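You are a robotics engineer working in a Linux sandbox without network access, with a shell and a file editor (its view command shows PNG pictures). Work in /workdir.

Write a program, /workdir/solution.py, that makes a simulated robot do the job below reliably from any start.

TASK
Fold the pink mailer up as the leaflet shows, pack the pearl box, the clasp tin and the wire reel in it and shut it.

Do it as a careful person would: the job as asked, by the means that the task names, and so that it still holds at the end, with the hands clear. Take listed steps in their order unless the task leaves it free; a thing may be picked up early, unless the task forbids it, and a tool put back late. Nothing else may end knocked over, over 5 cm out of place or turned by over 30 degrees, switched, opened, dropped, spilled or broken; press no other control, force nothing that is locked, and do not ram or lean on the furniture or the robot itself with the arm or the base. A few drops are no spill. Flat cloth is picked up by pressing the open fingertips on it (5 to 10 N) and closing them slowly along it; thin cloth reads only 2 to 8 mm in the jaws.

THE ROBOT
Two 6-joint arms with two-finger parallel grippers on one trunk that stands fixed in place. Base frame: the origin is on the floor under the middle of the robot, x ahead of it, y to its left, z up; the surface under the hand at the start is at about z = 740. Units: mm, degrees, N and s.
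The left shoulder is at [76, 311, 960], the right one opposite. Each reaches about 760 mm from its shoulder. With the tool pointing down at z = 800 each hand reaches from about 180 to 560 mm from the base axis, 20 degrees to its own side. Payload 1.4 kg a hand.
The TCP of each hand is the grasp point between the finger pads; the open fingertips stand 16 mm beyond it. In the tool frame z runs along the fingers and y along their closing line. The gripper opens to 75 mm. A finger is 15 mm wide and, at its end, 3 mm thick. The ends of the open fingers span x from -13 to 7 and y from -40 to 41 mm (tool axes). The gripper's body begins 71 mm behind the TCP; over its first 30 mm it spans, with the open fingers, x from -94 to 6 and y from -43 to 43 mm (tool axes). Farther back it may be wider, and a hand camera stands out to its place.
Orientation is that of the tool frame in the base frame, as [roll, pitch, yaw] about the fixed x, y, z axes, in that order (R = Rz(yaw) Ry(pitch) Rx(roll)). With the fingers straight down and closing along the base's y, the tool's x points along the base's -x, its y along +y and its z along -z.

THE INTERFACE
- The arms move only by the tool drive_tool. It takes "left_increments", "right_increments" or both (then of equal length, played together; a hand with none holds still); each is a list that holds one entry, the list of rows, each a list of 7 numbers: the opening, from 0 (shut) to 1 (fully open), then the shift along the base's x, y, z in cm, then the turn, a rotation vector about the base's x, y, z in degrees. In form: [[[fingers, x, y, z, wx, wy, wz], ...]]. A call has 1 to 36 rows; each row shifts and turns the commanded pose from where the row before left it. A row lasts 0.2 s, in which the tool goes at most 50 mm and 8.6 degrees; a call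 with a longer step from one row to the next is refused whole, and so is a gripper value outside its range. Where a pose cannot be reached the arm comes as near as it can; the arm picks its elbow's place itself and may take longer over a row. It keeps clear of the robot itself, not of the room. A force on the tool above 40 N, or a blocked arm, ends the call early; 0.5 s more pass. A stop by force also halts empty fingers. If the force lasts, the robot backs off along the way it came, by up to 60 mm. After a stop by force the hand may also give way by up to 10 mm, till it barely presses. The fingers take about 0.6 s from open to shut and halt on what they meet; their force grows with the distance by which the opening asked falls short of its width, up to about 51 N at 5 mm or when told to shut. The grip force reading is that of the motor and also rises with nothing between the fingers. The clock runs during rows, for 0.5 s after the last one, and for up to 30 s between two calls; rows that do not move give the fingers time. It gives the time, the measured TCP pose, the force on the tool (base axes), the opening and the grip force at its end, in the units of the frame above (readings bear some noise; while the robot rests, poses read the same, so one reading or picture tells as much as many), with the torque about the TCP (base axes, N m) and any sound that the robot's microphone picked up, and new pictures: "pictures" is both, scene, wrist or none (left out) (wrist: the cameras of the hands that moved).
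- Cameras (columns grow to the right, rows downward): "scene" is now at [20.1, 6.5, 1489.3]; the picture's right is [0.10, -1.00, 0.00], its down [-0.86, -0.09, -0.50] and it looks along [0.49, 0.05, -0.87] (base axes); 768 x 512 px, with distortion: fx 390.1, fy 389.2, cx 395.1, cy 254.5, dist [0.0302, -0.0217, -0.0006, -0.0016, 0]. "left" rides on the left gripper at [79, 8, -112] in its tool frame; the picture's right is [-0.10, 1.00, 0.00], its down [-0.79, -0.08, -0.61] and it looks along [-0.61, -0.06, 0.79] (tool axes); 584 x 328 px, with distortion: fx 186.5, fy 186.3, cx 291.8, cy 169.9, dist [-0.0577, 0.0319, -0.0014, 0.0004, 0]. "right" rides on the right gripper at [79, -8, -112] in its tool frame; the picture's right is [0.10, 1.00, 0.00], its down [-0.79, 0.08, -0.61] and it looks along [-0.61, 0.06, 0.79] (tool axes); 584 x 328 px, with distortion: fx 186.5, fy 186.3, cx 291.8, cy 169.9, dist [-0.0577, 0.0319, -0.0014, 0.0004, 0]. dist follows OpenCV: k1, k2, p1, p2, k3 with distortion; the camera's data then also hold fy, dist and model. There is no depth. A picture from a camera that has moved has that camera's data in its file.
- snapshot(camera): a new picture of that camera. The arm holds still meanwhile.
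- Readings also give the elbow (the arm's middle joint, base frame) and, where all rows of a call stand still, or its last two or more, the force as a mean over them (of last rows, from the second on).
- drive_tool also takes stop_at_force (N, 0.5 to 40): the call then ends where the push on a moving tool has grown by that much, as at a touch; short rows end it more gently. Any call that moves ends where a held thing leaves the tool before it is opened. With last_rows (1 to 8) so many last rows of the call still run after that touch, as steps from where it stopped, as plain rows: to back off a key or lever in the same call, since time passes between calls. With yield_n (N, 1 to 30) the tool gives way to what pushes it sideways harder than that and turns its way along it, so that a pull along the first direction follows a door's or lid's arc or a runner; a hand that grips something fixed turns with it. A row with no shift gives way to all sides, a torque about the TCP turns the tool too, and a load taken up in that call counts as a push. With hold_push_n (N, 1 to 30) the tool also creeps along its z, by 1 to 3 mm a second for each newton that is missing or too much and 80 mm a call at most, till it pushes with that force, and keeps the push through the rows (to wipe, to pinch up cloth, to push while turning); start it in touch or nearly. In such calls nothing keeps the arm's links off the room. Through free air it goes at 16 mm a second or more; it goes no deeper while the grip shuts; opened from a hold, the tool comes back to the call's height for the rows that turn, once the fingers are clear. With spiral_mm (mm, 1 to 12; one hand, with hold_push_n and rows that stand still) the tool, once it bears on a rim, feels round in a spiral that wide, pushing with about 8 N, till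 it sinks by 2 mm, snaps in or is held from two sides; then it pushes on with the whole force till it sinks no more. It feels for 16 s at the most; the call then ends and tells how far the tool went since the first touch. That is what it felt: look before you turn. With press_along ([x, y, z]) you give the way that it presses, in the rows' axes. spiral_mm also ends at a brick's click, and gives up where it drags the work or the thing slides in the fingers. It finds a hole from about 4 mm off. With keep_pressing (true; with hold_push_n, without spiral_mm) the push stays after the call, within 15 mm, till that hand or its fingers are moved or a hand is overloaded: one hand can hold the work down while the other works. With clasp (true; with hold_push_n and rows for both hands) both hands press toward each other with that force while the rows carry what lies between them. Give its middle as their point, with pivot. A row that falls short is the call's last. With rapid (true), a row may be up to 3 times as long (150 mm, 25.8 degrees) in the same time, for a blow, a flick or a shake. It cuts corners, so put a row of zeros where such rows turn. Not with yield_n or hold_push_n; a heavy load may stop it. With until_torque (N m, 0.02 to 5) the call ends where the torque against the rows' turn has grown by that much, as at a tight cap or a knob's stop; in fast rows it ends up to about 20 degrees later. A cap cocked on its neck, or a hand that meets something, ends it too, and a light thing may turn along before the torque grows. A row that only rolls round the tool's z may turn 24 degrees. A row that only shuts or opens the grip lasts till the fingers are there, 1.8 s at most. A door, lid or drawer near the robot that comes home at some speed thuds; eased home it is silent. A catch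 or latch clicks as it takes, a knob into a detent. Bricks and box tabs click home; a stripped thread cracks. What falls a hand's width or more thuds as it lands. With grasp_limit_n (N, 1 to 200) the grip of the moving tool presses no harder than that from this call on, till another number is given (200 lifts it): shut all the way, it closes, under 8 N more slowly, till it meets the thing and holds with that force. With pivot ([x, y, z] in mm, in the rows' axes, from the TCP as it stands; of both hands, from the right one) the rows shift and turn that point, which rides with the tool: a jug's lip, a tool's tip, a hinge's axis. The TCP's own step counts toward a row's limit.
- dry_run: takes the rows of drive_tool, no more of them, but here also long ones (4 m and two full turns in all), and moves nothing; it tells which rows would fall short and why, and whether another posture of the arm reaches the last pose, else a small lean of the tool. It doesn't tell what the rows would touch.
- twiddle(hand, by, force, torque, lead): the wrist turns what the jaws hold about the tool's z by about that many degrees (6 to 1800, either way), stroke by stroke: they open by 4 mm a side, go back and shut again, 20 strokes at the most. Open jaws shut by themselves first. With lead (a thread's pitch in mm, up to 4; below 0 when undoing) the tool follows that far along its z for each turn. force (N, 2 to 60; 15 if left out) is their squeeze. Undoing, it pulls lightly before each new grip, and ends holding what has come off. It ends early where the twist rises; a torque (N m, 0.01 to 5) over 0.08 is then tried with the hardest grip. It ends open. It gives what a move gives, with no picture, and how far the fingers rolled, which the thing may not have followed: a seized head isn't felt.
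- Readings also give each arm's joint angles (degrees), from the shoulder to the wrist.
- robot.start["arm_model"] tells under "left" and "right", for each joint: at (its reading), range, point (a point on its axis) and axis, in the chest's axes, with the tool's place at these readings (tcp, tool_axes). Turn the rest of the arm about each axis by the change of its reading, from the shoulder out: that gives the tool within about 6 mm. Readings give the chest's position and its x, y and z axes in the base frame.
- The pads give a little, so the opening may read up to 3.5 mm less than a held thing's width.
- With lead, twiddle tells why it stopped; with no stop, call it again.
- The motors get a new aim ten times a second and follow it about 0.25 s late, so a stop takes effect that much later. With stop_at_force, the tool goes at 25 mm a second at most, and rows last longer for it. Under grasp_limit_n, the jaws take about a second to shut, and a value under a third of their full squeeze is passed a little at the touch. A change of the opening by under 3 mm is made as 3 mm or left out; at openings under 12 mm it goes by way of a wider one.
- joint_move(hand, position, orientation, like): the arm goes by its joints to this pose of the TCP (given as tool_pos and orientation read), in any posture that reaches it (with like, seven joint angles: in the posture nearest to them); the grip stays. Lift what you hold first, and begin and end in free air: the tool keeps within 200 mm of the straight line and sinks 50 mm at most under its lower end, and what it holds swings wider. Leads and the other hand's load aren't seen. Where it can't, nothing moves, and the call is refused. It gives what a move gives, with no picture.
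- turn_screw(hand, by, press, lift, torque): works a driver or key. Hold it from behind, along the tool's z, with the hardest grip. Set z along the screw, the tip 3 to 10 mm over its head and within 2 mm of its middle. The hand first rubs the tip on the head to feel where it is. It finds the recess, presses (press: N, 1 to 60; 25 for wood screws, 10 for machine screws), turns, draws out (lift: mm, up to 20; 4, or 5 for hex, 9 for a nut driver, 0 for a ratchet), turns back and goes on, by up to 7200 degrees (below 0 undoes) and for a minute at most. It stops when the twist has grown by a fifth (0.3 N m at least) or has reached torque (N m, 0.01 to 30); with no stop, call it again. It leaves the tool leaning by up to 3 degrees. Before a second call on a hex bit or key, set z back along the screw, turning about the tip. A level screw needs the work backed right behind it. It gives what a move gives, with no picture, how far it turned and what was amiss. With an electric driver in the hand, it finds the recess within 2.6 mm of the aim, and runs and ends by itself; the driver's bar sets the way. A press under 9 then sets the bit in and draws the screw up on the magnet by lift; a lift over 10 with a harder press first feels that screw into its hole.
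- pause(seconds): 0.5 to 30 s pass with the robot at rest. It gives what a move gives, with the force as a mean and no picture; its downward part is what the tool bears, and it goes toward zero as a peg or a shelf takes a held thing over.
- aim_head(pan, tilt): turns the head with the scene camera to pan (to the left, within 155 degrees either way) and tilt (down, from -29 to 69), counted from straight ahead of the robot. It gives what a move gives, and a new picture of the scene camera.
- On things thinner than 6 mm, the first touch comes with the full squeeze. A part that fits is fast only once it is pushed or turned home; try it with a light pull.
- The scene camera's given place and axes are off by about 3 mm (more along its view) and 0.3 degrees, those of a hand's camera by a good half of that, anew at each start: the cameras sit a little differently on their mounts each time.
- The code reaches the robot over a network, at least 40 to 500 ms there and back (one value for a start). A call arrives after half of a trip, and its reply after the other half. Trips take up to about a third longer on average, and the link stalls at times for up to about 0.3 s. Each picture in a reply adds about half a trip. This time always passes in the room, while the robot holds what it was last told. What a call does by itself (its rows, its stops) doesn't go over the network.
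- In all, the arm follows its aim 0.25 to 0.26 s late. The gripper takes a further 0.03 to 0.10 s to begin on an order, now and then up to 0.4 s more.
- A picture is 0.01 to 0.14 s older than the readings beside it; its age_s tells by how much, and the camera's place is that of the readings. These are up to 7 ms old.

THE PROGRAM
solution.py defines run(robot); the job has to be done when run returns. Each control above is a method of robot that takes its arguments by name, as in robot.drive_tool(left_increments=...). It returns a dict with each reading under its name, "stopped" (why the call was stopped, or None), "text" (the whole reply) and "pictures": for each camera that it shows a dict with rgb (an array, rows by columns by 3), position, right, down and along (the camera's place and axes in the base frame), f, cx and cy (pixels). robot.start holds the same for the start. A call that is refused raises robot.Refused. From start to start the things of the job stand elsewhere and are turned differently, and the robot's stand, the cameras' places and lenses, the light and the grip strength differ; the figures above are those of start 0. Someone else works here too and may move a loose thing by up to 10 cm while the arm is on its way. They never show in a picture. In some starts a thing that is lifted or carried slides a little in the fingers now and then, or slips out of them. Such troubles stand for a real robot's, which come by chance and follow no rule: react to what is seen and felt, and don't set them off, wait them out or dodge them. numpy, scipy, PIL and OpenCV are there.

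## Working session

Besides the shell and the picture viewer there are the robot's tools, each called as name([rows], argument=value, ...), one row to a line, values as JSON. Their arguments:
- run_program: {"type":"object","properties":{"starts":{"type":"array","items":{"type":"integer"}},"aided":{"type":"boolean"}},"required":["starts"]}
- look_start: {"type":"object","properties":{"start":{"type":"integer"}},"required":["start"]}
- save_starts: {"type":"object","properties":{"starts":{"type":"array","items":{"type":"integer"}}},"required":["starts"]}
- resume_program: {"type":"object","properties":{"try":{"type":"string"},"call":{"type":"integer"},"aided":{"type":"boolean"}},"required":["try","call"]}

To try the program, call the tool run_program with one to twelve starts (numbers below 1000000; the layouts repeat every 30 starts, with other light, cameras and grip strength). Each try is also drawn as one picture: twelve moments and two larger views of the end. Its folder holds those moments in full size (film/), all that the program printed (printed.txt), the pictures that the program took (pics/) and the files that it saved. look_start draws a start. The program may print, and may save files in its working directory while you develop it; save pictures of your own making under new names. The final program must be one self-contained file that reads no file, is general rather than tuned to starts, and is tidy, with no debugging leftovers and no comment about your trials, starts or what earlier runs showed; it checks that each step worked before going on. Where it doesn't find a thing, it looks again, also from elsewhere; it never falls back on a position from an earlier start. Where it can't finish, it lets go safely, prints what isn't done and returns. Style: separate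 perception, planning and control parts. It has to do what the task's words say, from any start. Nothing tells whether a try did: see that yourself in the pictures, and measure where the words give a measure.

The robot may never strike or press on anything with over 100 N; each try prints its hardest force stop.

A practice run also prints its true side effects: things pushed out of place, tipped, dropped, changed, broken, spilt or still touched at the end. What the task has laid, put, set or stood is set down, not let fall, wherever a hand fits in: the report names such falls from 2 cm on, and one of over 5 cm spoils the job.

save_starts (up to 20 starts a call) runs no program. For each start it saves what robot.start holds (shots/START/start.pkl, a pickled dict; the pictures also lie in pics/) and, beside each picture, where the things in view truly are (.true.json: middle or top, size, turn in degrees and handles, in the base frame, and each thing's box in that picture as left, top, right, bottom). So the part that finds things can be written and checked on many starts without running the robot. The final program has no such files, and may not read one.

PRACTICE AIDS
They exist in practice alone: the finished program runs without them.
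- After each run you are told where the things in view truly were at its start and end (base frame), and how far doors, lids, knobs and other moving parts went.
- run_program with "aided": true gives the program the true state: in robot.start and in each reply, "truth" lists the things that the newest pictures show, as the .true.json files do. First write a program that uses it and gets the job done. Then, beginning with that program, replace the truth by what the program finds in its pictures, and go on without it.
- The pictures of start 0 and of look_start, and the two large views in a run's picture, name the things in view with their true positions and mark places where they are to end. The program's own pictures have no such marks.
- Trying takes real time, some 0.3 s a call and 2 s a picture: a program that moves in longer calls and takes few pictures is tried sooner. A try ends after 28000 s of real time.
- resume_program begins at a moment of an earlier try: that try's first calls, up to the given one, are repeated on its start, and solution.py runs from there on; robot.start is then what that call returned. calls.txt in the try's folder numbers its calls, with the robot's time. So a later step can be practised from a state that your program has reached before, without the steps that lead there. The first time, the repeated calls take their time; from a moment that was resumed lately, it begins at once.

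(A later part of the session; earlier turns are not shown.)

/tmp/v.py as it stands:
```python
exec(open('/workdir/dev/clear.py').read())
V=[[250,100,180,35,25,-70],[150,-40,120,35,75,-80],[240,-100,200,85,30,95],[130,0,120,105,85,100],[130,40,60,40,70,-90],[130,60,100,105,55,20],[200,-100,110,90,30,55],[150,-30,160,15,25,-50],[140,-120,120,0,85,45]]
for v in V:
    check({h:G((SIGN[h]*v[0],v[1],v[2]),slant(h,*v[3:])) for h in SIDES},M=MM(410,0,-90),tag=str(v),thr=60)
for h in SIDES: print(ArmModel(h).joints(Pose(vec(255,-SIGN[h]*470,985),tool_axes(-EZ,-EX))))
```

```bash
cd /workdir && sed -n 100,268p src/g_job.py
```

```text
            if not items:
                return
        raise Failure("not to be seen: " + ", ".join(item.name for item in items))

    # ---- Moving the items -----------------------------------------------------------

    def pick(self, side, item, planner):
        """Takes an item off the table, after one more look at it from just above."""
        grasp = planner(self.motion[side].model, item)
        if grasp is None:
            raise Setback("the item is out of reach")
        self.motion.travel({side: Goal(grasp.pose, OPEN_GAP).shifted(z=70)})
        before = item.pose
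        if self.eyes.spot(side, [item]) or np.linalg.norm(item.pose.p - before.p) > 15:
            raise Setback("the item has been moved")
        goal = Goal(grasp.pose.shifted(item.pose.p - before.p), OPEN_GAP)
        self.motion.move({side: [goal.shifted(z=22)]})
        self.motion.land(side, goal)
        self.motion.set_gap({side: 0}, limit=30)
        self.motion.move({side: [goal.opened(0).shifted(z=45)]})
        self.check_grip(side, item)

    def holds(self, side, item):
        return abs(self.motion[side].gap - item.width + 2) < 6

    def check_grip(self, side, item):
        if not self.holds(side, item):
            raise Setback("the item is not in the jaws")

    def set_down(self, side, item, spot):
        """Sets the held item on the table, pointing away from the arm's foot."""
        hand = self.motion[side]
        heading = heading_from(hand.model, spot)
        elevation = np.degrees(np.arcsin(-hand.goal.pose.R[2, 2]))
        goal = Goal(around_item(spot, pointing(heading, elevation), TABLE_Z))
        self.motion.travel({side: goal.shifted(z=45)})
        self.check_grip(side, item)
        self.motion.move({side: [goal.shifted(z=16)]})
        self.motion.land(side, goal.shifted(z=1))
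        self.motion.set_gap({side: OPEN_GAP})
        self.motion.move({side: [goal.opened(OPEN_GAP).shifted(z=70)]})
        item.pose = on_table(*spot[:2], heading)

    def break_off(self, side, item):
        """After a setback with an item: puts it back if it is still held, and looks for it."""
        with suppress(Setback):
            self.motion.move({side: [Goal(self.motion[side].tip, self.motion[side].goal.gap).shifted(z=50)]})
            if self.holds(side, item):
                self.set_down(side, item, item.pose.p)
        self.find([item])

    def park(self, item, area):
        """Sees to it that an item lies outside the area, and so that it can be taken for packing."""
        side = self.packers[item.name]
        model, others = self.motion[side].model, [other for other in self.eyes.items if other is not item]
        for _ in range(6):
            grasp = plan_packing_grasp(model, item)
            if room_from(area, item.pose.p) > 35 and grasp and grasp.cost < 25:
                return
            spot = plan_parking(model, item, others, area, self.eyes.table)
            if spot is None:
                break
            try:
                self.pick(side, item, plan_grasp)
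                self.set_down(side, item, spot)
                self.find([item])
            except Setback:
                self.break_off(side, item)
        raise Failure(f"the {item.name} cannot be moved out of the way")

    def clear_space(self):
        self.packers = packing_hands(self.eyes.items)
        for item in self.eyes.items:
            self.park(item, working_area(self.mailer, self.eyes.table))

    def is_packed(self, item):
        x, y, _ = self.mailer.frame.inverse().apply(item.pose.p)
        return abs(x) < HALF_WIDTH - 15 and abs(y) < HALF_DEPTH - 10

    def put_in(self, side, item):
        way = packing_way(side, item)
        self.hands.travel({side: way[0]})
        self.check_grip(side, item)
        self.confirm()
        self.hands.move(side, way[1:-1], speed=90)
        self.motion.land(side, way[-1].seen_from(self.mailer.frame))
        self.check_grip(side, item)
        gap = self.motion[side].gap + 9
        self.motion.set_gap({side: gap})
        item.pose = on_table(*self.mailer.frame.apply(way[-1].pose.p)[:2], yaw_of(self.mailer.frame) + 90)
        self.hands.move(side, [goal.opened(gap) for goal in way[-3:0:-1]])
        self.hands.rest(gate)
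        self.eyes.spot(Eyes.SCENE, [item])

    def pack(self):
        for item in self.eyes.items:
            side = self.packers[item.name]
            for _ in range(6):
                if self.is_packed(item):
                    break
                try:
                    if plan_packing_grasp(self.motion[side].model, item) is None:
                        self.park(item, working_area(self.mailer, self.eyes.table))
                    self.pick(side, item, plan_packing_grasp)
                    self.put_in(side, item)
                except Setback:
                    self.break_off(side, item)
                    self.hands.rest(gate)
                    self.look()
            if not self.is_packed(item):
                raise Failure(f"the {item.name} is not in the box")

    # ---- Moving the mailer ----------------------------------------------------------

    def slide(self, place, tolerance=12):
        """Drags the mailer by two flat panels till it lies at the place."""
        models = {side: self.motion[side].model for side in SIDES}
        for _ in range(12):
            target = short_of_leaflet(self.mailer, place, self.eyes.table)
            if apart(self.mailer.frame, target) < tolerance:
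                return
            tracks = plan_slide(models, self.mailer, target, self.eyes.table)
            if tracks is None:
                break
            try:
                self.drag(tracks)
            except Setback:
                self.hands.withdraw()
            self.hands.rest(clear_of_table)
            self.look()
        raise Failure("the mailer cannot be slid into place")

    def drag(self, tracks):
        starts = {side: Goal(poses[0]) for side, poses in tracks.items()}
        self.motion.travel({side: start.shifted(z=70) for side, start in starts.items()})
        self.confirm()
        self.motion.move({side: [start.shifted(z=6)] for side, start in starts.items()})
        self.motion.settle(*SIDES, tolerance=2)
        self.motion.move({side: dragging(poses) for side, poses in tracks.items()}, speed=70, keep_trim=True)
        ends = {side: Goal(Pose(self.motion[side].tip.p, start.pose.R)) for side, start in starts.items()}
        self.motion.move({side: [end.pushing(-5 * EZ), end.shifted(z=5), end.shifted(z=70)]
                          for side, end in ends.items()}, speed=80)

    def lay_square(self):
        self.slide(square_place(self.eyes.table))
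        self.calibrate(CLOSE_VIEWS)

    def hold_down(self, hold):
        self.hands.travel({hold.side: hold.way[0]})
        self.confirm()
        self.hands.press_down(hold)

    def finish(self, side):
        """Takes the working hand away, and then the holding one."""
        self.hands.rest(gate, [side])
        self.hands.let_go()
        self.hands.rest(gate)

    # ---- Folding --------------------------------------------------------------------

    def lift_flaps(self):
        for pinch in (FRONT_PINCH, *HEM_PINCHES):
            self.lift_flap(pinch, square_place(self.eyes.table), 18 if pinch is FRONT_PINCH else 30)

    def lift_flap(self, pinch, place, tolerance):
        def action():
            self.slide(place, tolerance)
            self.pinch_up(pinch)
```

```bash
cd /workdir && cat dev/wrap.py dev/v.py dev/ed.py dev/mont.py; cat src/d3_eyes.py
```

```text
import pickle, base64, time, zlib, traceback, sys
np.set_printoptions(precision=0, suppress=True, linewidth=200)
def abbr(n): return ''.join(w[0] for w in n.split()).upper() if ' ' in n else n
def things(r):
    t=r.get('truth',[]); return t['things'] if isinstance(t,dict) else t
def freeze(o):
    if isinstance(o,(Pose,Goal,Mailer,Item,Table,Hold)): return ('@',type(o).__name__,freeze(vars(o)))
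    if isinstance(o,dict): return {k:freeze(v) for k,v in o.items()}
    if isinstance(o,list): return [freeze(v) for v in o]
    return o
def thaw(o):
    if isinstance(o,tuple) and len(o)==3 and isinstance(o[0],str) and o[0]=='@': return globals()[o[1]](**thaw(o[2]))
    if isinstance(o,dict): return {k:thaw(v) for k,v in o.items()}
    if isinstance(o,list): return [thaw(v) for v in o]
    return o
class Spy:
    def __init__(s,robot): s.robot=robot; s.start=robot.start; s.Refused=robot.Refused; s.n=0; s.log=[]; s.ang={}; s.items={}; s.fresh=set(); s.M=None; s.raw=None; s.job=None; s.t=0; s.take(robot.start)
    def take(s,r):
        seen={}; s.t=r.get('time_s',s.t)
        for x in things(r):
            if x['name']=='pink mailer': s.M=on_table(*x['centre'][:2],x['yaw']); s.raw=x
            elif 'now' in x: n=x['name'][12:]; n='tuck' if 'tuck' in n else n; s.ang[n]=x['now']; seen[n]=x
            elif 'pink' not in x['name']: s.items[x['name']]=x
        if not seen or s.M is None: return
        s.fresh=set(seen); ax=lambda n: s.M.R.T@vec(*seen[n]['axis'])
        def tilt(n,e):
            u=ax(n)*(-1 if 'right' in n else 1)*e; return np.degrees(np.arctan2(u[2],u[1]*e))
        def put(n,v):
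            if n not in s.fresh and len(v): s.ang[n]=float(np.mean(v)); s.fresh.add(n)
        for end,e in END_SIGN.items(): put(end+' wall',[tilt(n,e) for n in seen if n.endswith(end+' ear')])
        if 'back wall' in s.fresh: put('lid',[wrap(tilt(n,1)-s.ang['back wall']) for n in seen if 'wing' in n])
    def where(s):
        f=sys._getframe(); o=[]
        while f:
            if isinstance(f.f_locals.get('self'),Job) and f.f_code.co_name not in('work','look','<lambda>'): o.append(f.f_code.co_name)
            f=f.f_back
        return o[0] if o else ''
    def __getattr__(s,k):
        def f(**kw):
            r=getattr(s.robot,k)(**kw); s.n+=1; s.take(r); j=s.job
            q={a:b for a,b in r.items() if a!='pictures'}; q['pictures']={c:{a:b for a,b in p.items() if a!='rgb'} for c,p in r.get('pictures',{}).items()}
            s.log.append(dict(n=s.n,where=s.where(),call=k,r=q,ang=dict(s.ang),fresh=set(s.fresh),raw=s.raw,frame=freeze(j.hands.frame),mailer=freeze(j.eyes.mailer),items=freeze(j.eyes.items),
                goal={h:freeze(j.motion[h].goal) for h in SIDES},aim={h:j.motion[h].aim for h in SIDES},errors={h:j.motion[h].model.errors for h in SIDES},scene=j.eyes.calibration.scene_errors))
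            odd=[x for x in r['text'].split('\n') if not x.startswith(('left_','right_','chest','head','time_s','left joints','right joints','stops so far'))]
            if odd and k not in('snapshot','aim_head'): print(' !',s.n,s.where(),' | '.join(odd)[:110])
            return r
        return f
def state_of(job,spy,step):
    e=job.eyes; d=dict(step=step,n=spy.n,ang=spy.ang,table=e.table,mailer=e.mailer,items=e.items,backdrop=e.backdrop,scene=e.calibration.scene_errors,packers=job.packers)
    for h in SIDES: a=job.motion[h]; d[h]=[a.model.errors,a.aim,a.trim,a.goal]
    return base64.b64encode(zlib.compress(pickle.dumps(freeze(d)))).decode()
def restore(job,spy,state):
    d=thaw(pickle.loads(zlib.decompress(base64.b64decode(state)))); e=job.eyes; spy.n=d['n']; spy.ang={**d['ang'],**spy.ang}
    e.table,e.mailer,e.items,e.backdrop,e.calibration.scene_errors,job.packers=[d[k] for k in('table','mailer','items','backdrop','scene','packers')]; job.hands.frame=e.mailer.frame
    for h in SIDES: a=job.motion[h]; a.model.errors,a.aim,a.trim,a.goal=d[h]
    return d['step']
def run(robot):
    spy=Spy(robot); job=Job(spy); spy.job=job; first=restore(job,spy,STATE) if STATE else 0; states={}; V=open('verbose.txt','w'); looks=[]
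    look=job.eyes.look; t0=time.process_time(); now=[first]
    def loud(expected=None,cameras=()):
        n0=spy.n; before=freeze(job.mailer); look(expected,cameras); m=job.mailer; f=m.frame
        looks.append(dict(n0=n0,n=spy.n,expected=expected,cameras=cameras,before=before,after=freeze(m),where=spy.where()))
        o=f'{spy.n} {spy.where()} {f.p[:2]} {yaw_of(f):.0f}'
        if spy.M: o+=f' d{f.p[:2]-spy.M.p[:2]} {wrap(yaw_of(f)-yaw_of(spy.M)):.0f} t{spy.raw["tilt"]}'
        print(o,*[f'{abbr(k)} {m.angles[k]:.0f}/{spy.ang.get(k,0):.0f}'+'?'*(k not in spy.fresh) for k in expected or ()],file=V)
    job.eyes.look=loud
    init=Setback.__init__
    def noisy(self,*a): init(self,*a); print(' setback',spy.n,spy.where(),str(a[0])[:60]); print(' setback',spy.n,spy.where(),a,file=V)
    Setback.__init__=noisy
    play=job.motion._play
    def traced(*a,**k):
        play(*a,**k)
        if now[0] in TRACE: r=job.motion.reply; spy.snapshot(camera='scene'); job.motion.reply=r
    job.motion._play=traced
    move=job.motion.move
    def split(paths,rest=0,**k):
        n=max(len(p) for p in paths.values())
        if now[0] not in TRACE or n<3: return move(paths,rest=rest,**k)
        for i in range(n): move({h:[p[min(i,len(p)-1)]] for h,p in paths.items()},rest=rest*(i==n-1),**k)
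    job.motion.move=split
    work=job.work
    def counted(action,expected,done,trouble,*a,**k):
        def d():
            ok=done()
            if not ok: print(' redo',spy.n,trouble[4:],*[f'{abbr(k)} {job.angles[k]:.0f}/{spy.ang.get(k,0):.0f}' for k in expected])
            return ok
        if TRACE: k['tries']=1
        work(action,expected,d,trouble,*a,**k)
    job.work=counted
    try:
        for i,(name,step) in enumerate(job.steps()):
            if i<first: continue
            now[0]=i; states[i]=(spy.n,state_of(job,spy,i)); print('--',i,name,spy.n,spy.t,file=V)
            if i>UNTIL: break
            step()
        print('DONE',end=' ')
    except (Failure,Setback,robot.Refused) as e: print('FAILED step',now[0],spy.n,repr(e)[:150])
    except Exception: print(traceback.format_exc()[-900:])
    finally:
        pickle.dump(dict(log=spy.log,states=states,looks=looks,table=freeze(job.eyes.table),backdrop=job.eyes.backdrop),open('log.pkl','wb')); V.close()
        print(f'calls {spy.n} t {spy.t:.0f} cpu {time.process_time()-t0:.0f}')
import sys,glob,pickle,json
src=open('/tmp/final.py').read(); exec(src); w=open('/workdir/dev/wrap.py').read(); exec(w[:w.index('class Spy')])
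def load(run): return pickle.load(open(glob.glob(f'/workdir/runs/{run}*/log.pkl')[0],'rb'))
def hand_of(e,h):
    H=Hand(h,e['r']); H.model.errors=e['errors'][h]; H.aim=e['aim'][h]; return H
def show(run,a,b,sides='lr',keys=None):
    prev=None
    for e in load(run)['log']:
        if not a<=e['n']<=b: continue
        F=thaw(e['frame']); o=f"{e['n']} {e['where'][:9]}"
        if 'left_tool_pos' in e['r']:
            for h in SIDES:
                if h[0] not in sides: continue
                H=hand_of(e,h); t=F.inverse()@H.tip; g=thaw(e['goal'][h]).seen_from(F.inverse())
                o+=f" {h[0]}{t.p} e{t.p-g.pose.p} F{F.R.T@H.force} g{H.gap:.0f}"
        if 'scene' in e['r']['pictures'] and e['raw']:
            o+=f" => {[int(v) for v in e['raw']['centre'][:2]]} {e['raw']['yaw']:.0f} t{e['raw']['tilt']} "+' '.join(f'{abbr(k)}{v:.0f}'+'?'*(k not in e['fresh']) for k,v in sorted(e['ang'].items()) if (abbr(k) in keys if keys else abs(v)>2))
        if e['call']=='snapshot' and 'scene' not in e['r']['pictures']: continue
        import re; o=re.sub(r'\s+',' ',o).replace('[ ','[').replace('.','').replace('-0','0')
        if e['call']=='snapshot' and prev: prev+=o[o.find(' =>'):] if '=>' in o else ''
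        else:
            if prev: print(prev)
            prev=o
    print(prev)
if __name__=='__main__':
    a=sys.argv; show(a[1],int(a[2]),int(a[3]),a[4] if len(a)>4 else 'lr',a[5].split(',') if len(a)>5 else None)
def sub(f,a,b):
    s=open(f).read(); assert s.count(a)==1,(f,a,s.count(a)); open(f,'w').write(s.replace(a,b))
def cut(f,a,b,new=''):
    s=open(f).read(); i=s.index(a); j=s.index(b,i); open(f,'w').write(s[:i]+new+s[j:])
A,B,M,D,K,Y,P,C,J=['/workdir/src/'+f for f in ('a_geom.py','b_arm.py','c_mailer.py','d_perception.py','d2_calibration.py','d3_eyes.py','e_planning.py','f_control.py','g_job.py')]
W='/workdir/dev/wrap.py'
import sys,glob,cv2,numpy as np
# usage: mont.py run pattern-list cols scale [gamma]
run=glob.glob(f'/workdir/runs/{sys.argv[1]}_*')[0]
fs=[]
for pat in sys.argv[2].split(','): fs+=sorted(glob.glob(f'{run}/pics/{pat}.png'))
cols=int(sys.argv[3]); sc=float(sys.argv[4]); ims=[]
for f in fs:
    im=cv2.imread(f)
    if 'scene' in f: im=cv2.resize(im[150:355,210:575],(584,328),interpolation=cv2.INTER_CUBIC)
    im=cv2.resize(im,None,fx=sc,fy=sc,interpolation=cv2.INTER_CUBIC if sc>1 else cv2.INTER_AREA)
    im=(255*(im/255.)**0.75).astype(np.uint8)
    cv2.putText(im,f.split('/')[-1][:-4],(3,14),0,0.5,(0,255,0),1); ims.append(im)
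while len(ims)%cols: ims.append(ims[0]*0)
cv2.imwrite('/workdir/pics/t.png',np.vstack([np.hstack(ims[i:i+cols]) for i in range(0,len(ims),cols)]))
class Eyes:
    """Takes the pictures, and keeps what they have shown of the table, the mailer and the items."""

    SCENE, TILT = "scene", 55

    def __init__(self, robot, hands):
        self.robot, self.hands = robot, hands
        self.calibration = Calibration({side: hand.model for side, hand in hands.items()})
        self.table = self.mailer = self.backdrop = None
        self.items = things_to_pack()

    def turn_head(self, pan=0):
        self.robot.aim_head(pan=pan, tilt=self.TILT)

    def sight(self, camera, reply=None):
        """A picture, placed as the calibration has it, with the robot's own parts masked."""
        picture = Picture((reply or self.robot.snapshot(camera=camera))["pictures"][camera])
        placing = len(self.calibration.placings)
        if camera == self.SCENE:
            sighting = Sighting(None, None, picture.camera, picture, placing)
            picture.hide([TRUNK])
        else:
            hand = self.hands[camera]
            sighting = Sighting(camera, hand.q, hand.tcp.inverse() @ picture.camera, picture, placing)
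        picture.camera = self.calibration.camera(sighting)
        for side, hand in self.hands.items():
            picture.hide(hand.model.bodies(hand.q, hand.gap, 3)[:3] if side == camera
                         else hand.model.bodies(hand.q, hand.gap, 8))
        return sighting

    def mailer_sight(self, camera, reply=None):
        """As sight, with the items and the leaflet's pink drawings masked as well."""
        sighting = self.sight(camera, reply)
        sighting.picture.hide([padded(item.corners(), 4) for item in self.items if item.pose])
        if camera == self.SCENE:
            sighting.picture.clear[self.backdrop] = 0
        return sighting

    def survey(self):
        """Finds the table and the flat blank; says whether the blank is in view."""
        picture = self.sight(self.SCENE).picture
        self.table = find_table(picture)
        foot = picture.project(vec(self.table.leaflet + 5, 0, TABLE_Z))[1]
        pink = cv2.dilate((picture.pink > 0.3).astype(np.uint8), np.ones((5, 5), np.uint8)) > 0
        self.backdrop = pink & (np.arange(len(pink)) < foot)[:, None]
        picture.clear[self.backdrop] = 0
        self.mailer = search_mailer(picture, Mailer(None), range(0, 360, 30))
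        return self.mailer is not None and mismatch(mailer_view(picture, self.mailer), self.mailer) < 0.2

    def calibrate(self, sightings):
        """Learns from sightings of the blank where it now lies."""
        self.calibration.placings.append(self.mailer.frame)
        self.calibration.learn(sightings)
        self.mailer = self.mailer.placed(self.calibration.placings[-1])

    def look(self, expected=None, cameras=()):
        """Finds the mailer again, and measures the creases for which new angles are expected."""
        scene, creases = self.mailer_sight(self.SCENE).picture, list(expected or ())
        guesses = [self.mailer.folded(expected), self.mailer] if expected else [self.mailer]
        mailer = locate_mailer(scene, guesses, creases)
        views = [mailer_view(scene, mailer)]
        if creases:
            close = [mailer_view(self.mailer_sight(side).picture, mailer, 100, 2) for side in cameras]
            mailer = measure_creases(views + close, mailer, creases)
        self.mailer = fit_mailer(views, mailer, grains=(2, 1))

    def mailer_has_moved(self):
        return has_moved(self.mailer_sight(self.SCENE).picture, self.mailer)

    def spot(self, camera, items):
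        """Notes where a new picture shows the items; gives back those that it does not show."""
        poses = find_items(self.sight(camera).picture, items, self.table)
        for item in items:
            item.pose = poses.get(item.name, item.pose)
        return [item for item in items if item.name not in poses]
```

run_program(starts=[8,0,15], aided=true)

```text
start 8: the program ran to its end; ended at 807 s after 363 calls; force stops 1, the hardest at 40 N; side effects: none; picture: runs/086_start8/film.png
truly, at the start (base frame, mm): pink mailer middle [394.0, -21.0, 741.0], turned -88.0 degrees; pearl box middle [666.0, 266.0, 748.0], turned 91.0 degrees; pink mailer inside top [398.0, -21.0, 743.0], turned -88.0 degrees; clasp tin middle [423.0, 296.0, 748.0], turned 148.0 degrees; wire reel middle [491.0, -398.0, 748.0], turned 29.0 degrees; pink mailer right wall top middle [400.0, -186.0, 741.0], turned to 0.0 degrees (shut 90.0, open 0.0); pink mailer right outer wall middle [399.0, -151.0, 741.0], turned to -0.0 degrees (shut 90.0, open 0.0); pink mailer right front ear middle [312.0, -144.0, 741.0], turned to -0.0 degrees (shut 90.0, open 0.0); pink mailer right inner wall middle [402.0, -220.0, 741.0], turned to 0.0 degrees (shut 90.0, open 0.0); pink mailer left front ear middle [303.0, 95.0, 741.0], turned to -0.0 degrees (shut 90.0, open 0.0); pink mailer left outer wall middle [389.0, 109.0, 741.0], turned to -0.0 degrees (shut 90.0, open 0.0); pink mailer left wall top middle [387.0, 144.0, 741.0], turned to 0.0 degrees (shut 90.0, open 0.0); pink mailer right back ear middle [485.0, -138.0, 741.0], turned to 0.0 degrees (shut 90.0, open 0.0); pink mailer left inner wall middle [386.0, 178.0, 741.0], turned to 0.0 degrees (shut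 90.0, open 0.0); pink mailer front wall middle [306.0, -25.0, 741.0], turned to 0.0 degrees (shut 90.0, open 0.0); pink mailer left back ear middle [476.0, 102.0, 741.0], turned to 0.0 degrees (shut 90.0, open 0.0)
truly, at the end (base frame, mm): pink mailer middle [512.0, 10.0, 741.0], turned -73.0 degrees; pearl box middle [617.0, 398.0, 748.0], turned -173.0 degrees; pink mailer inside top [516.0, 11.0, 743.0], turned -73.0 degrees; clasp tin middle [423.0, 436.0, 748.0], turned 169.0 degrees; wire reel middle [435.0, -467.0, 748.0], turned 33.0 degrees; pink mailer left inner wall middle [454.0, 199.0, 751.0], turned to 18.1 degrees (shut 90.0, open 0.0); pink mailer left lid wing middle [569.0, 143.0, 854.0], turned to 0.1 degrees (shut 90.0, open 0.0); pink mailer right front ear middle [481.0, -124.0, 770.0], turned to -19.3 degrees (shut 90.0, open 0.0); pink mailer left front ear middle [449.0, 90.0, 776.0], turned to 89.2 degrees (shut 90.0, open 0.0); pink mailer left wall top middle [464.0, 167.0, 742.0], turned to 0.2 degrees (shut 90.0, open 0.0); pink mailer left outer wall middle [474.0, 134.0, 742.0], turned to 0.1 degrees (shut 90.0, open 0.0); pink mailer left back ear middle [525.0, 114.0, 778.0], turned to 88.3 degrees (shut 90.0, open 0.0); pink mailer right inner wall middle [571.0, -179.0, 750.0], turned to 15.7 degrees (shut 90.0, open 0.0); pink mailer right wall top middle [561.0, -148.0, 742.0], turned to 0.2 degrees (shut 90.0, open 0.0); pink mailer front wall middle [453.0, -9.0, 772.0], turned to 80.1 degrees (shut 90.0, open 0.0); pink mailer right outer wall middle [551.0, -114.0, 742.0], turned to 0.0 degrees (shut 90.0, open 0.0)
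truly, parts that move: pink mailer right wall top turns from 90 (shut) to 0 (open) degrees: 0 at the start, -1.9 to 0.3 on the way, 0.2 at the end; pink mailer right outer wall turns from 90 (shut) to 0 (open) degrees: -0 at the start, -0.1 to 0.8 on the way, 0 at the end; pink mailer right front ear turns from 90 (shut) to 0 (open) degrees: -0 at the start, -38.3 to 0.1 on the way, -19.3 at the end; pink mailer right inner wall turns from 90 (shut) to 0 (open) degrees: 0 at the start, -0.1 to 43 on the way, 15.7 at the end; pink mailer left front ear turns from 90 (shut) to 0 (open) degrees: -0 at the start, -38.3 to 165.5 on the way, 89.2 at the end; pink mailer left outer wall turns from 90 (shut) to 0 (open) degrees: -0 at the start, -0.1 to 0.3 on the way, 0.1 at the end; pink mailer left wall top turns from 90 (shut) to 0 (open) degrees: 0 at the start, -0.2 to 1.3 on the way, 0.2 at the end; pink mailer right back ear turns from 90 (shut) to 0 (open) degrees: 0 at the start, -25 to 4.3 on the way, -8.4 at the end
 setback 45 check_grip the item is not in the jaws
 redo 78 front wall stays flat FW 0/2
 redo 90 front wall stays flat FW 3/3
 ! 221 tip_back_wall the left forearm leant on something, up to 4 N
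 ! 222 tip_back_wall the left forearm leant on something, up to 4 N
 ! 224 tip_back_wall the left forearm leant on something, up to 5 N
 ! 226 tip_back_wall the left forearm leant on something, up to 5 N
 ! 246 tip_front_wall stopped in row 20 (right hand): the force on the tool passed its limit at 40 N (the readings are from after th
 setback 246 tip_front_wall stopped in row 20 (right hand): the force on the tool passed
 redo 257 front wall does not stay up FW 18/18 BW 74/77 lid 5/1
 ! 315 turn_ears_in right hand out of reach, approached as far as the arm can: row 3 (row 3: joint 4 at its end (1 is at the shoul
 setback 315 turn_ears_in a pose is out of reach
 redo 325 right ears do not stay in RBE -8/-8 RFE -17/-19 BW 70/72 FW 80/80 lid 2/0
 ! 335 turn_ears_in right hand out of reach, approached as far as the arm can: row 1 (row 1: joint 4 at its end (1 is at the shoul
 setback 335 turn_ears_in a pose is out of reach
 redo 345 right ears do not stay in RBE -8/-8 RFE -17/-19 BW 69/72 FW 80/80 lid 3/0
 ! 353 turn_ears_in right hand out of reach, approached as far as the arm can: row 1 (row 1: joint 4 at its end (1 is at the shoul
 setback 353 turn_ears_in a pose is out of reach
 ! 355 fold_ears right hand out of reach, approached as far as the arm can: row 1 (row 1: joint 4 at its end (1 is at the shoul
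 setback 355 fold_ears a pose is out of reach
 redo 363 right ears do not stay in RBE -8/-8 RFE -17/-19 BW 70/72 FW 81/80 lid 2/0
FAILED step 6 363 Failure('the right ears do not stay in')
calls 363 t 805 cpu 45

start 0: the program ran to its end; ended at 748 s after 343 calls; force stops 0; side effects: none; picture: runs/086_start0/film.png
truly, at the start (base frame, mm): pink mailer middle [439.0, -56.0, 741.0], turned -143.0 degrees; pearl box middle [451.0, 373.0, 748.0], turned -125.0 degrees; pink mailer inside top [441.0, -59.0, 743.0], turned -143.0 degrees; clasp tin middle [552.0, 259.0, 748.0], turned -92.0 degrees; wire reel middle [483.0, -372.0, 748.0], turned -82.0 degrees; pink mailer right outer wall middle [335.0, -135.0, 741.0], turned to -0.0 degrees (shut 90.0, open 0.0); pink mailer right front ear middle [291.0, -60.0, 741.0], turned to -0.0 degrees (shut 90.0, open 0.0); pink mailer right wall top middle [308.0, -156.0, 741.0], turned to -0.0 degrees (shut 90.0, open 0.0); pink mailer right inner wall middle [281.0, -177.0, 741.0], turned to -0.0 degrees (shut 90.0, open 0.0); pink mailer right back ear middle [396.0, -198.0, 741.0], turned to 0.0 degrees (shut 90.0, open 0.0); pink mailer front wall middle [385.0, 13.0, 741.0], turned to 0.0 degrees (shut 90.0, open 0.0); pink mailer back wall middle [492.0, -126.0, 741.0], turned to -0.0 degrees (shut 90.0, open 0.0); pink mailer right lid wing middle [457.0, -262.0, 741.0], turned to 0.0 degrees (shut 90.0, open 0.0); pink mailer lid middle [545.0, -195.0, 741.0], turned to -0.0 degrees (shut 90.0, open 0.0); pink mailer left front ear middle [481.0, 86.0, 741.0], turned to -0.0 degrees (shut 90.0, open 0.0); pink mailer left outer wall middle [542.0, 23.0, 741.0], turned to -0.0 degrees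 (shut 90.0, open 0.0)
truly, at the end (base frame, mm): pink mailer middle [484.0, 4.0, 741.0], turned -95.0 degrees; pearl box middle [442.0, 434.0, 748.0], turned -160.0 degrees; pink mailer inside top [488.0, 3.0, 743.0], turned -95.0 degrees; clasp tin middle [559.0, 415.0, 748.0], turned -74.0 degrees; wire reel middle [483.0, -431.0, 748.0], turned -89.0 degrees; pink mailer right front ear middle [404.0, -109.0, 769.0], turned to -11.1 degrees (shut 90.0, open 0.0); pink mailer left front ear middle [450.0, 97.0, 778.0], turned to 101.1 degrees (shut 90.0, open 0.0); pink mailer right inner wall middle [467.0, -193.0, 753.0], turned to 20.9 degrees (shut 90.0, open 0.0); pink mailer left inner wall middle [501.0, 201.0, 748.0], turned to 14.1 degrees (shut 90.0, open 0.0); pink mailer right wall top middle [470.0, -161.0, 742.0], turned to 0.1 degrees (shut 90.0, open 0.0); pink mailer left wall top middle [499.0, 168.0, 742.0], turned to -1.6 degrees (shut 90.0, open 0.0); pink mailer right outer wall middle [473.0, -126.0, 742.0], turned to 0.3 degrees (shut 90.0, open 0.0); pink mailer left outer wall middle [496.0, 133.0, 742.0], turned to 0.2 degrees (shut 90.0, open 0.0); pink mailer right lid wing middle [583.0, -116.0, 848.0], turned to -1.5 degrees (shut 90.0, open 0.0); pink mailer left lid wing middle [601.0, 104.0, 848.0], turned to 0.2 degrees (shut 90.0, open 0.0); pink mailer right back ear middle [547.0, -122.0, 767.0], turned to -8.7 degrees (shut 90.0, open 0.0)
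truly, parts that move: pink mailer right outer wall turns from 90 (shut) to 0 (open) degrees: -0 at the start, -0.2 to 0.8 on the way, 0.3 at the end; pink mailer right front ear turns from 90 (shut) to 0 (open) degrees: -0 at the start, -30.8 to 0.1 on the way, -11.1 at the end; pink mailer right wall top turns from 90 (shut) to 0 (open) degrees: -0 at the start, -0.1 to 4.1 on the way, 0.1 at the end; pink mailer right inner wall turns from 90 (shut) to 0 (open) degrees: -0 at the start, -0 to 46.2 on the way, 20.9 at the end; pink mailer right back ear turns from 90 (shut) to 0 (open) degrees: 0 at the start, -26.4 to 5.6 on the way, -8.7 at the end; pink mailer front wall turns from 90 (shut) to 0 (open) degrees: 0 at the start, 0 to 148 on the way, 72.3 at the end; pink mailer back wall turns from 90 (shut) to 0 (open) degrees: -0 at the start, -0.1 to 146 on the way, 64.3 at the end; pink mailer right lid wing turns from 90 (shut) to 0 (open) degrees: 0 at the start, -13.6 to 43.4 on the way, -1.5 at the end
 redo 86 front wall stays flat FW 11/10
 redo 121 right inner wall stays flat RIW 11/5
 ! 217 tip_back_wall the left forearm leant on something, up to 6 N
 redo 248 front wall does not stay up FW 22/22 BW 83/85 lid 2/0
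 ! 260 tip_front_wall stopped in row 2 (right hand): the arm was blocked (hand on something outside); the commanded pose is now the 
 setback 260 tip_front_wall stopped in row 2 (right hand): the arm was blocked (hand on 
 redo 305 left ears do not stay in LBE -8/-9 LFE -3/101 BW 61/64 FW 73/72 lid 3/-1
 ! 314 turn_ears_in left hand out of reach, approached as far as the arm can: row 1 (row 1: joint 4 at its end (1 is at the should
 setback 314 turn_ears_in a pose is out of reach
 ! 316 fold_ears left hand out of reach, approached as far as the arm can: row 5 (row 5: joint 4 at its end (1 is at the should
 setback 316 fold_ears a pose is out of reach
 redo 324 left ears do not stay in LBE -9/-9 LFE -3/101 BW 60/64 FW 73/72 lid 6/-1
 ! 333 turn_ears_in left hand out of reach, approached as far as the arm can: row 1 (row 1: joint 4 at its end (1 is at the should
 setback 333 turn_ears_in a pose is out of reach
 redo 343 left ears do not stay in LBE -8/-9 LFE -3/101 BW 59/64 FW 73/72 lid 7/-1
FAILED step 6 343 Failure('the left ears do not stay in')
calls 343 t 747 cpu 46

start 15: the program ran to its end; ended at 802 s after 312 calls; force stops 0; side effects: none; picture: runs/086_start15/film.png
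truly, at the start (base frame, mm): pink mailer middle [456.0, -76.0, 741.0], turned -89.0 degrees; pearl box middle [487.0, 252.0, 748.0], turned -167.0 degrees; pink mailer inside top [460.0, -76.0, 743.0], turned -89.0 degrees; clasp tin middle [580.0, 187.0, 748.0], turned 98.0 degrees; wire reel middle [545.0, -350.0, 748.0], turned 32.0 degrees; pink mailer front wall middle [368.0, -77.0, 741.0], turned to 0.0 degrees (shut 90.0, open 0.0); pink mailer right front ear middle [371.0, -197.0, 741.0], turned to -0.0 degrees (shut 90.0, open 0.0); pink mailer right outer wall middle [458.0, -206.0, 741.0], turned to -0.0 degrees (shut 90.0, open 0.0); pink mailer left front ear middle [368.0, 43.0, 741.0], turned to -0.0 degrees (shut 90.0, open 0.0); pink mailer right wall top middle [458.0, -241.0, 741.0], turned to 0.0 degrees (shut 90.0, open 0.0); pink mailer right inner wall middle [459.0, -275.0, 741.0], turned to 0.0 degrees (shut 90.0, open 0.0); pink mailer left outer wall middle [454.0, 54.0, 741.0], turned to -0.0 degrees (shut 90.0, open 0.0); pink mailer back wall middle [544.0, -75.0, 741.0], turned to -0.0 degrees (shut 90.0, open 0.0); pink mailer right back ear middle [544.0, -195.0, 741.0], turned to 0.0 degrees (shut 90.0, open 0.0); pink mailer left wall top middle [454.0, 89.0, 741.0], turned to 0.0 degrees (shut 90.0, open 0.0); pink mailer left inner wall middle [453.0, 123.0, 741.0], turned to 0.0 degrees (shut 90.0, open 0.0)
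truly, at the end (base frame, mm): pink mailer middle [444.0, -2.0, 741.0], turned -87.0 degrees; pearl box middle [479.0, 434.0, 748.0], turned -162.0 degrees; pink mailer inside top [448.0, -2.0, 743.0], turned -87.0 degrees; clasp tin middle [517.0, 516.0, 748.0], turned 136.0 degrees; wire reel middle [551.0, -418.0, 748.0], turned 19.0 degrees; pink mailer left lid wing middle [506.0, 112.0, 859.0], turned to 0.1 degrees (shut 90.0, open 0.0); pink mailer right lid wing middle [523.0, -107.0, 859.0], turned to -8.1 degrees (shut 90.0, open 0.0); pink mailer left inner wall middle [432.0, 195.0, 752.0], turned to 18.7 degrees (shut 90.0, open 0.0); pink mailer right front ear middle [379.0, -121.0, 772.0], turned to -37.0 degrees (shut 90.0, open 0.0); pink mailer left front ear middle [365.0, 108.0, 772.0], turned to -37.0 degrees (shut 90.0, open 0.0); pink mailer right inner wall middle [455.0, -199.0, 751.0], turned to 18.2 degrees (shut 90.0, open 0.0); pink mailer left wall top middle [434.0, 163.0, 742.0], turned to 0.3 degrees (shut 90.0, open 0.0); pink mailer right wall top middle [453.0, -167.0, 742.0], turned to 0.2 degrees (shut 90.0, open 0.0); pink mailer left outer wall middle [436.0, 128.0, 742.0], turned to 0.0 degrees (shut 90.0, open 0.0); pink mailer left back ear middle [501.0, 121.0, 771.0], turned to -11.6 degrees (shut 90.0, open 0.0); pink mailer right outer wall middle [451.0, -132.0, 742.0], turned to 0.0 degrees (shut 90.0, open 0.0)
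truly, parts that move: pink mailer front wall turns from 90 (shut) to 0 (open) degrees: 0 at the start, 0 to 157.6 on the way, 90.3 at the end; pink mailer right front ear turns from 90 (shut) to 0 (open) degrees: -0 at the start, -67.3 to 0.1 on the way, -37 at the end; pink mailer right outer wall turns from 90 (shut) to 0 (open) degrees: -0 at the start, -0.1 to 0.1 on the way, 0 at the end; pink mailer left front ear turns from 90 (shut) to 0 (open) degrees: -0 at the start, -67.3 to 0.1 on the way, -37 at the end; pink mailer right wall top turns from 90 (shut) to 0 (open) degrees: 0 at the start, -0.1 to 3 on the way, 0.2 at the end; pink mailer right inner wall turns from 90 (shut) to 0 (open) degrees: 0 at the start, -0.2 to 40.3 on the way, 18.2 at the end; pink mailer left outer wall turns from 90 (shut) to 0 (open) degrees: -0 at the start, -0.1 to 0.1 on the way, 0 at the end; pink mailer back wall turns from 90 (shut) to 0 (open) degrees: -0 at the start, -0.1 to 145.8 on the way, 83.9 at the end
 redo 143 right lid wing stays flat RLW 1/0
 redo 153 right lid wing stays flat RLW 1/0
 ! 238 tip_back_wall the left forearm leant on something, up to 4 N
 redo 270 front wall does not stay up FW 19/19 BW 84/85 lid 2/0
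 redo 291 front wall does not stay up FW 62/94 BW 82/85 lid 4/0
 ! 301 tip_front_wall stopped in row 2 (right hand): the arm was blocked (hand on something outside); the commanded pose is now the 
 setback 301 tip_front_wall stopped in row 2 (right hand): the arm was blocked (hand on 
 redo 312 front wall does not stay up FW 62/91 BW 81/84 lid 4/0
FAILED step 5 312 Failure('the front wall does not stay up')
calls 312 t 799 cpu 40
```

```bash
cd /workdir && for s in 8 0 15; do echo == $s; sed -n '/^-- 3/,$p' runs/086_start$s/verbose.txt | sed 's/  */ /g'; done; sed -n '/def front/,/^def /p' dev/steps.py | head -60
```

```text
== 8
-- 3 lifting the flaps off the table 66 158.4
78 lift_flap [381. 4.] -90 d[-3. 2.] 1 t0 FW 0/2
90 lift_flap [369. 3.] -91 d[-2. 2.] 1 t0 FW 3/3
99 slide [399. -1.] -90 d[-3. 2.] 0 t0
110 lift_flap [400. -1.] -90 d[-3. 2.] 0 t0 FW 21/21
123 lift_flap [401. -3.] -90 d[-3. 1.] 0 t0 LIW 20/19
133 lift_flap [402. -3.] -90 d[-3. 2.] 0 t0 RIW 21/20
-- 4 folding the back wall up 133 307.1
143 slide [400. -77.] -122 d[-3. 1.] -0 t0
155 slide [401. -86.] -130 d[-3. 2.] 0 t0
167 lift_flap [401. -87.] -130 d[-3. 1.] 0 t0 RLW 20/20
191 fold_back_wall [403. -89.] -130 d[-3. 2.] -0 t0 BW 52/53 lid 1/-1 RLW 6/3
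200 slide [439. -16.] -99 d[-3. 0.] -0 t0
210 slide [440. 1.] -91 d[-3. 2.] 0 t0
233 fold_back_wall [438. 2.] -90 d[-5. 2.] -0 t0 BW 80/85 lid 7/0 RLW 3/-2 RBE -6/-8
-- 5 folding the front wall up 233 529.1
 setback 246 tip_front_wall ('stopped in row 20 (right hand): the force on the tool passed its limit at 40 N (the readings are from after the stop); the commanded pose is now the measured one',)
257 fold_front_wall [504. 13.] -74 d[-3. 2.] -0 t0 FW 18/18 BW 74/77 lid 5/1
278 fold_front_wall [507. 12.] -73 d[-3. 2.] 0 t0 FW 87/88 BW 74/77 lid 6/1
-- 6 folding the four ears in 278 614.4
307 fold_ears [507. 12.] -73 d[-3. 2.] 0 t0 LBE 89/88 LFE 94/90 BW 69/72 FW 80/80 lid 4/0
 setback 315 turn_ears_in ('a pose is out of reach',)
325 fold_ears [508. 12.] -73 d[-3. 2.] 0 t0 RBE -8/-8? RFE -17/-19 BW 70/72 FW 80/80 lid 2/0
 setback 335 turn_ears_in ('a pose is out of reach',)
345 fold_ears [509. 12.] -72 d[-4. 2.] 1 t0 RBE -8/-8? RFE -17/-19 BW 69/72 FW 80/80 lid 3/0
 setback 353 turn_ears_in ('a pose is out of reach',)
 setback 355 fold_ears ('a pose is out of reach',)
363 fold_ears [509. 12.] -73 d[-3. 2.] 0 t0 RBE -8/-8? RFE -17/-19 BW 70/72 FW 81/80 lid 2/0
== 0
-- 3 lifting the flaps off the table 74 173.0
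86 lift_flap [390. 5.] -93 d[-2. 2.] 1 t0 FW 11/10
98 lift_flap [392. 5.] -93 d[-3. 2.] 1 t0 FW 29/28
111 lift_flap [392. 4.] -93 d[-3. 2.] 1 t0 LIW 18/16
121 lift_flap [391. -10.] -92 d[-2. 2.] -0 t0 RIW 11/5
133 lift_flap [391. -13.] -92 d[-2. 2.] 0 t0 RIW 23/22
-- 4 folding the back wall up 133 297.4
140 slide [401. -71.] -119 d[-2. 3.] 1 t0
148 slide [403. -84.] -127 d[-2. 2.] 1 t0
158 lift_flap [403. -85.] -127 d[-2. 3.] 1 t0 RLW 23/21
183 fold_back_wall [407. -85.] -126 d[-2. 2.] 1 t0 BW 55/56 lid 1/-1 RLW 7/3
191 slide [440. -21.] -101 d[-2. 1.] 0 t0
199 slide [441. -1.] -90 d[-3. 2.] 1 t0
224 fold_back_wall [437. 1.] -91 d[-6. 3.] 0 t0 BW 81/85 lid 4/-1 RLW 2/-2 RBE -7/-9
-- 5 folding the front wall up 224 506.3
248 fold_front_wall [441. -0.] -91 d[-2. 2.] 0 t0 FW 22/22 BW 83/85 lid 2/0
 setback 260 tip_front_wall ('stopped in row 2 (right hand): the arm was blocked (hand on something outside); the commanded pose is now the measured one',)
271 fold_front_wall [476. 7.] -92 d[-2. 2.] -0 t0 FW 82/82 BW 81/83 lid 2/-1
-- 6 folding the four ears in 271 592.6
305 fold_ears [482. 5.] -96 d[-2. 2.] 0 t0 LBE -8/-9? LFE -3/101 BW 61/64 FW 73/72 lid 3/-1
 setback 314 turn_ears_in ('a pose is out of reach',)
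 setback 316 fold_ears ('a pose is out of reach',)
324 fold_ears [481. 5.] -95 d[-3. 1.] 0 t0 LBE -9/-9? LFE -3/101 BW 60/64 FW 73/72 lid 6/-1
 setback 333 turn_ears_in ('a pose is out of reach',)
343 fold_ears [482. 6.] -95 d[-2. 2.] 0 t0 LBE -8/-9? LFE -3/101 BW 59/64 FW 73/72 lid 7/-1
== 15
-- 3 lifting the flaps off the table 73 200.8
83 lift_flap [422. -2.] -90 d[2. 1.] 0 t0 FW 24/24
96 lift_flap [423. -2.] -90 d[3. 1.] -0 t0 LIW 19/19
109 lift_flap [425. 1.] -90 d[3. 2.] -0 t0 RIW 21/19
-- 4 folding the back wall up 109 302.1
119 slide [450. -75.] -122 d[2. 2.] 0 t0
131 slide [453. -84.] -128 d[3. 1.] 0 t0
143 lift_flap [452. -89.] -129 d[3. 2.] -0 t0 RLW 1/0
153 lift_flap [451. -97.] -131 d[3. 2.] -0 t0 RLW 1/0
163 slide [454. -87.] -129 d[2. 2.] 0 t0
172 lift_flap [455. -87.] -128 d[3. 2.] -0 t0 RLW 21/21
199 fold_back_wall [456. -88.] -129 d[3. 2.] 0 t0 BW 54/56 lid 2/-0 RLW 9/2
209 slide [448. -10.] -96 d[3. 1.] 0 t0
219 slide [442. 3.] -89 d[3. 1.] 0 t0
245 fold_back_wall [439. 4.] -88 d[0. 1.] 0 t0 BW 82/85 lid 5/0 RLW -5/-8 RBE -6/-9?
-- 5 folding the front wall up 245 644.2
270 fold_front_wall [443. 3.] -88 d[3. 1.] 0 t0 FW 19/19 BW 84/85 lid 2/0
291 fold_front_wall [446. 1.] -87 d[2. 1.] 0 t0 FW 62/94 BW 82/85 lid 4/0
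 setback 301 tip_front_wall ('stopped in row 2 (right hand): the arm was blocked (hand on something outside); the commanded pose is now the measured one',)
312 fold_front_wall [445. -1.] -86 d[1. 1.] 1 t0 FW 62/91 BW 81/84 lid 4/0
def front_goal(a,rest=15,X0=28,r=50,S=(75,64,-20),E=(50,32,-75)):
    W='front wall'; P=Mailer(None).folded({W:a}).placements()[W]; M=wall_moment(a,rest)
    R=slant(RIGHT,*(vec(*S)+(vec(*E)-S)*np.clip((a-45)/105,0,1)))
    if a<65:
        p=P.apply(vec(X0,-119.5,-1.5))+R[:,2]*14-EY*5.5; p[2]=max(p[2],7); F=EY*M/(63*sin(a)); c=(0,0,-14)
    else:
        p=P.apply(vec(X0,-56.5-r,-5)); F=P.R[:,2]*M/r; c=(0,0,0)
    return G(p,R,0,F-EX*0.25*F[1],c)
def front_wall(x,top=152,trace=True):
def front_grip(h,X=38,z=40,el=55,gap=0,back=0,press=0):
    R=slant(h,90,el,0); return Goal(Pose(vec(SIGN[h]*X,-57,z)-R[:,2]*back,R),gap,-EZ*press)
def leave_front(x,h):
```

```bash
cd /workdir && python3 dev/v.py 086_start0 226 275
```

```text
226 confirm => [443, -2] -91 t0 BW85 FW22 LBE-12 LIW17 RBE-9? RIW21?
227 hold_down l[-79 24 7] e[-1 -1 -2] F[1 1 0] g0 r[199 -45 190] e[-3 0 0] F[0 0 0] g0
228 hold_down l[-77 27 9] e[1 2 0] F[1 0 1] g0 r[199 -45 190] e[-3 0 0] F[0 -1 0] g0
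229 hold_down l[-78 24 9] e[0 -1 0] F[0 0 0] g0 r[199 -45 190] e[-3 0 0] F[0 0 0] g0
230 hold_down l[-78 25 6] e[0 0 3] F[1 -1 -16] g0 r[199 -45 190] e[-3 0 0] F[0 0 0] g0
231 tip_front l[-77 25 6] e[1 0 3] F[0 -1 -16] g0 r[-37 -132 89] e[-4 0 1] F[0 1 0] g0
232 tip_front l[-77 25 6] e[1 0 3] F[1 -1 -16] g0 r[-37 -133 17] e[-3 -1 -1] F[-2 1 0] g0
233 tip_front l[-77 25 6] e[1 0 3] F[1 0 -16] g0 r[-32 -135 14] e[2 -3 -5] F[0 0 1] g0
234 tip_front l[-77 25 6] e[1 0 3] F[1 -1 -16] g0 r[-33 -132 17] e[1 0 -2] F[2 -1 2] g0
235 tip_front l[-77 25 6] e[1 0 3] F[0 -1 -16] g0 r[-34 -131 20] e[0 1 1] F[2 -1 3] g0
236 tip_front l[-77 24 6] e[1 -1 3] F[2 0 -12] g0 r[-6 -18 6] e[22 -3 -23] F[1 -1 -5] g0
237 tip_front l[-77 24 6] e[1 -1 3] F[2 0 -11] g0 r[-8 -20 5] e[20 -5 -24] F[-1 0 -4] g0
238 tip_front l[-77 24 6] e[1 -1 3] F[2 0 -11] g0 r[-18 -25 5] e[10 -11 -24] F[0 -1 -2] g0
239 tip_front l[-77 24 7] e[1 -1 4] F[2 0 -11] g0 r[-25 -24 16] e[3 -9 -14] F[-2 0 0] g0
240 tip_front l[-76 24 7] e[2 -1 4] F[1 -1 -11] g0 r[-26 -24 16] e[2 -9 -13] F[0 0 1] g0
241 tip_front l[-77 24 6] e[1 -1 3] F[3 2 -16] g0 r[10 -98 111] e[-2 -3 1] F[2 -3 2] g0
242 finish l[-77 24 6] e[1 -1 3] F[2 1 -16] g0 r[197 -46 191] e[-4 -1 1] F[0 0 1] g0
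243 finish l[-77 26 8] e[0 2 2] F[0 0 1] g0 r[197 -46 191] e[-4 -1 1] F[0 -1 1] g0
244 finish l[-117 1 114] e[1 1 1] F[-1 0 2] g0 r[197 -46 191] e[-4 -1 1] F[0 0 1] g0
245 finish l[-199 -48 191] e[0 2 1] F[-2 -1 1] g0 r[197 -46 191] e[-4 -1 1] F[0 1 0] g0 => [443, -2] -91 t0 BW85 FW22 LBE-12? LIW17 RBE-9 RIW21
249 hold_down l[-118 3 112] e[0 3 -1] F[1 5 0] g0 r[196 -49 191] e[-4 -1 1] F[0 0 0] g0 => [443, -2] -91 t0 BW85 FW22 LBE-12 LIW17 RBE-9? RIW21?
251 hold_down l[-80 26 9] e[-2 1 0] F[1 4 -2] g0 r[196 -49 191] e[-4 -1 1] F[1 1 1] g0
252 hold_down l[-77 25 9] e[1 0 0] F[0 1 1] g0 r[196 -49 191] e[-4 -1 1] F[0 0 0] g0
253 hold_down l[-76 26 6] e[2 1 3] F[2 2 -18] g0 r[196 -49 191] e[-4 -1 1] F[1 -1 1] g0
254 tip_front l[-76 26 6] e[2 1 3] F[1 1 -17] g0 r[-39 -135 83] e[-5 0 2] F[1 -2 0] g0
255 tip_front l[-76 26 6] e[2 1 3] F[2 0 -16] g0 r[-36 -137 11] e[-2 -2 0] F[0 1 -2] g0
256 tip_front l[-76 26 6] e[2 1 3] F[2 1 -17] g0 r[-35 -136 10] e[-1 0 -1] F[-1 0 -1] g0
257 tip_front l[-75 26 7] e[3 1 4] F[0 -1 -11] g0 r[-33 -16 35] e[-5 -1 6] F[-2 7 -14] g0
258 tip_front l[-75 26 6] e[3 1 3] F[1 -2 -10] g0 r[-33 -14 32] e[-5 0 3] F[-1 6 -14] g0
259 tip_front l[-75 26 6] e[3 1 3] F[0 -1 -10] g0 r[-33 -14 32] e[-5 1 3] F[1 6 -10] g0
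260 tip_front l[-72 38 15] e[6 13 12] F[0 0 -2] g0 r[-44 -11 46] e[-16 4 16] F[0 0 1] g0
261 fold_fron l[-74 33 11] e[0 -1 0] F[0 -1 -2] g0 r[-36 -15 33] e[3 -3 -7] F[0 1 1] g0
262 fold_fron l[-74 33 10] e[0 -1 -1] F[1 0 -2] g0 r[19 -57 93] e[7 -4 -12] F[1 0 2] g0
263 fold_fron l[-74 32 10] e[-1 -2 -1] F[0 0 -1] g0 r[212 -52 176] e[12 -4 -14] F[1 -1 0] g0
264 fold_fron l[-74 32 10] e[-1 -2 -1] F[1 0 -2] g0 r[200 -50 193] e[0 -1 3] F[0 -1 2] g0
265 fold_fron l[-77 23 7] e[-3 -9 -3] F[1 2 -2] g0 r[200 -49 193] e[0 -1 3] F[-1 -1 0] g0
266 fold_fron l[-121 -11 105] e[-3 -11 -8] F[0 -1 1] g0 r[200 -50 193] e[0 -1 3] F[-1 -1 0] g0
267 fold_fron l[-202 -66 182] e[-2 -12 -8] F[0 -1 2] g0 r[200 -50 193] e[0 -1 3] F[-1 0 0] g0
268 fold_fron l[-200 -56 192] e[0 -2 2] F[1 0 0] g0 r[200 -50 193] e[0 -1 3] F[0 -1 0] g0 => [478, 5] -92 t0 BW83 FW82 LBE-12? LFE-9 LIW17 RBE-9 RFE-11 RIW21
272 hold_down l[-190 -95 192] e[0 -2 2] F[0 0 0] g0 r[68 -38 116] e[0 1 3] F[-2 4 -1] g0 => [478, 5] -92 t0 BW82 FW82 LBE-12? LFE-9 LIW17? RBE-9 RFE-11 RIW21
274 hold_down l[-190 -95 192] e[0 -2 2] F[1 0 0] g0 r[58 -8 13] e[0 1 4] F[0 2 -2] g0
275 hold_down l[-190 -95 192] e[0 -2 2] F[1 0 0] g0 r[59 -9 8] e[1 0 -1] F[0 -1 0] g0
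```

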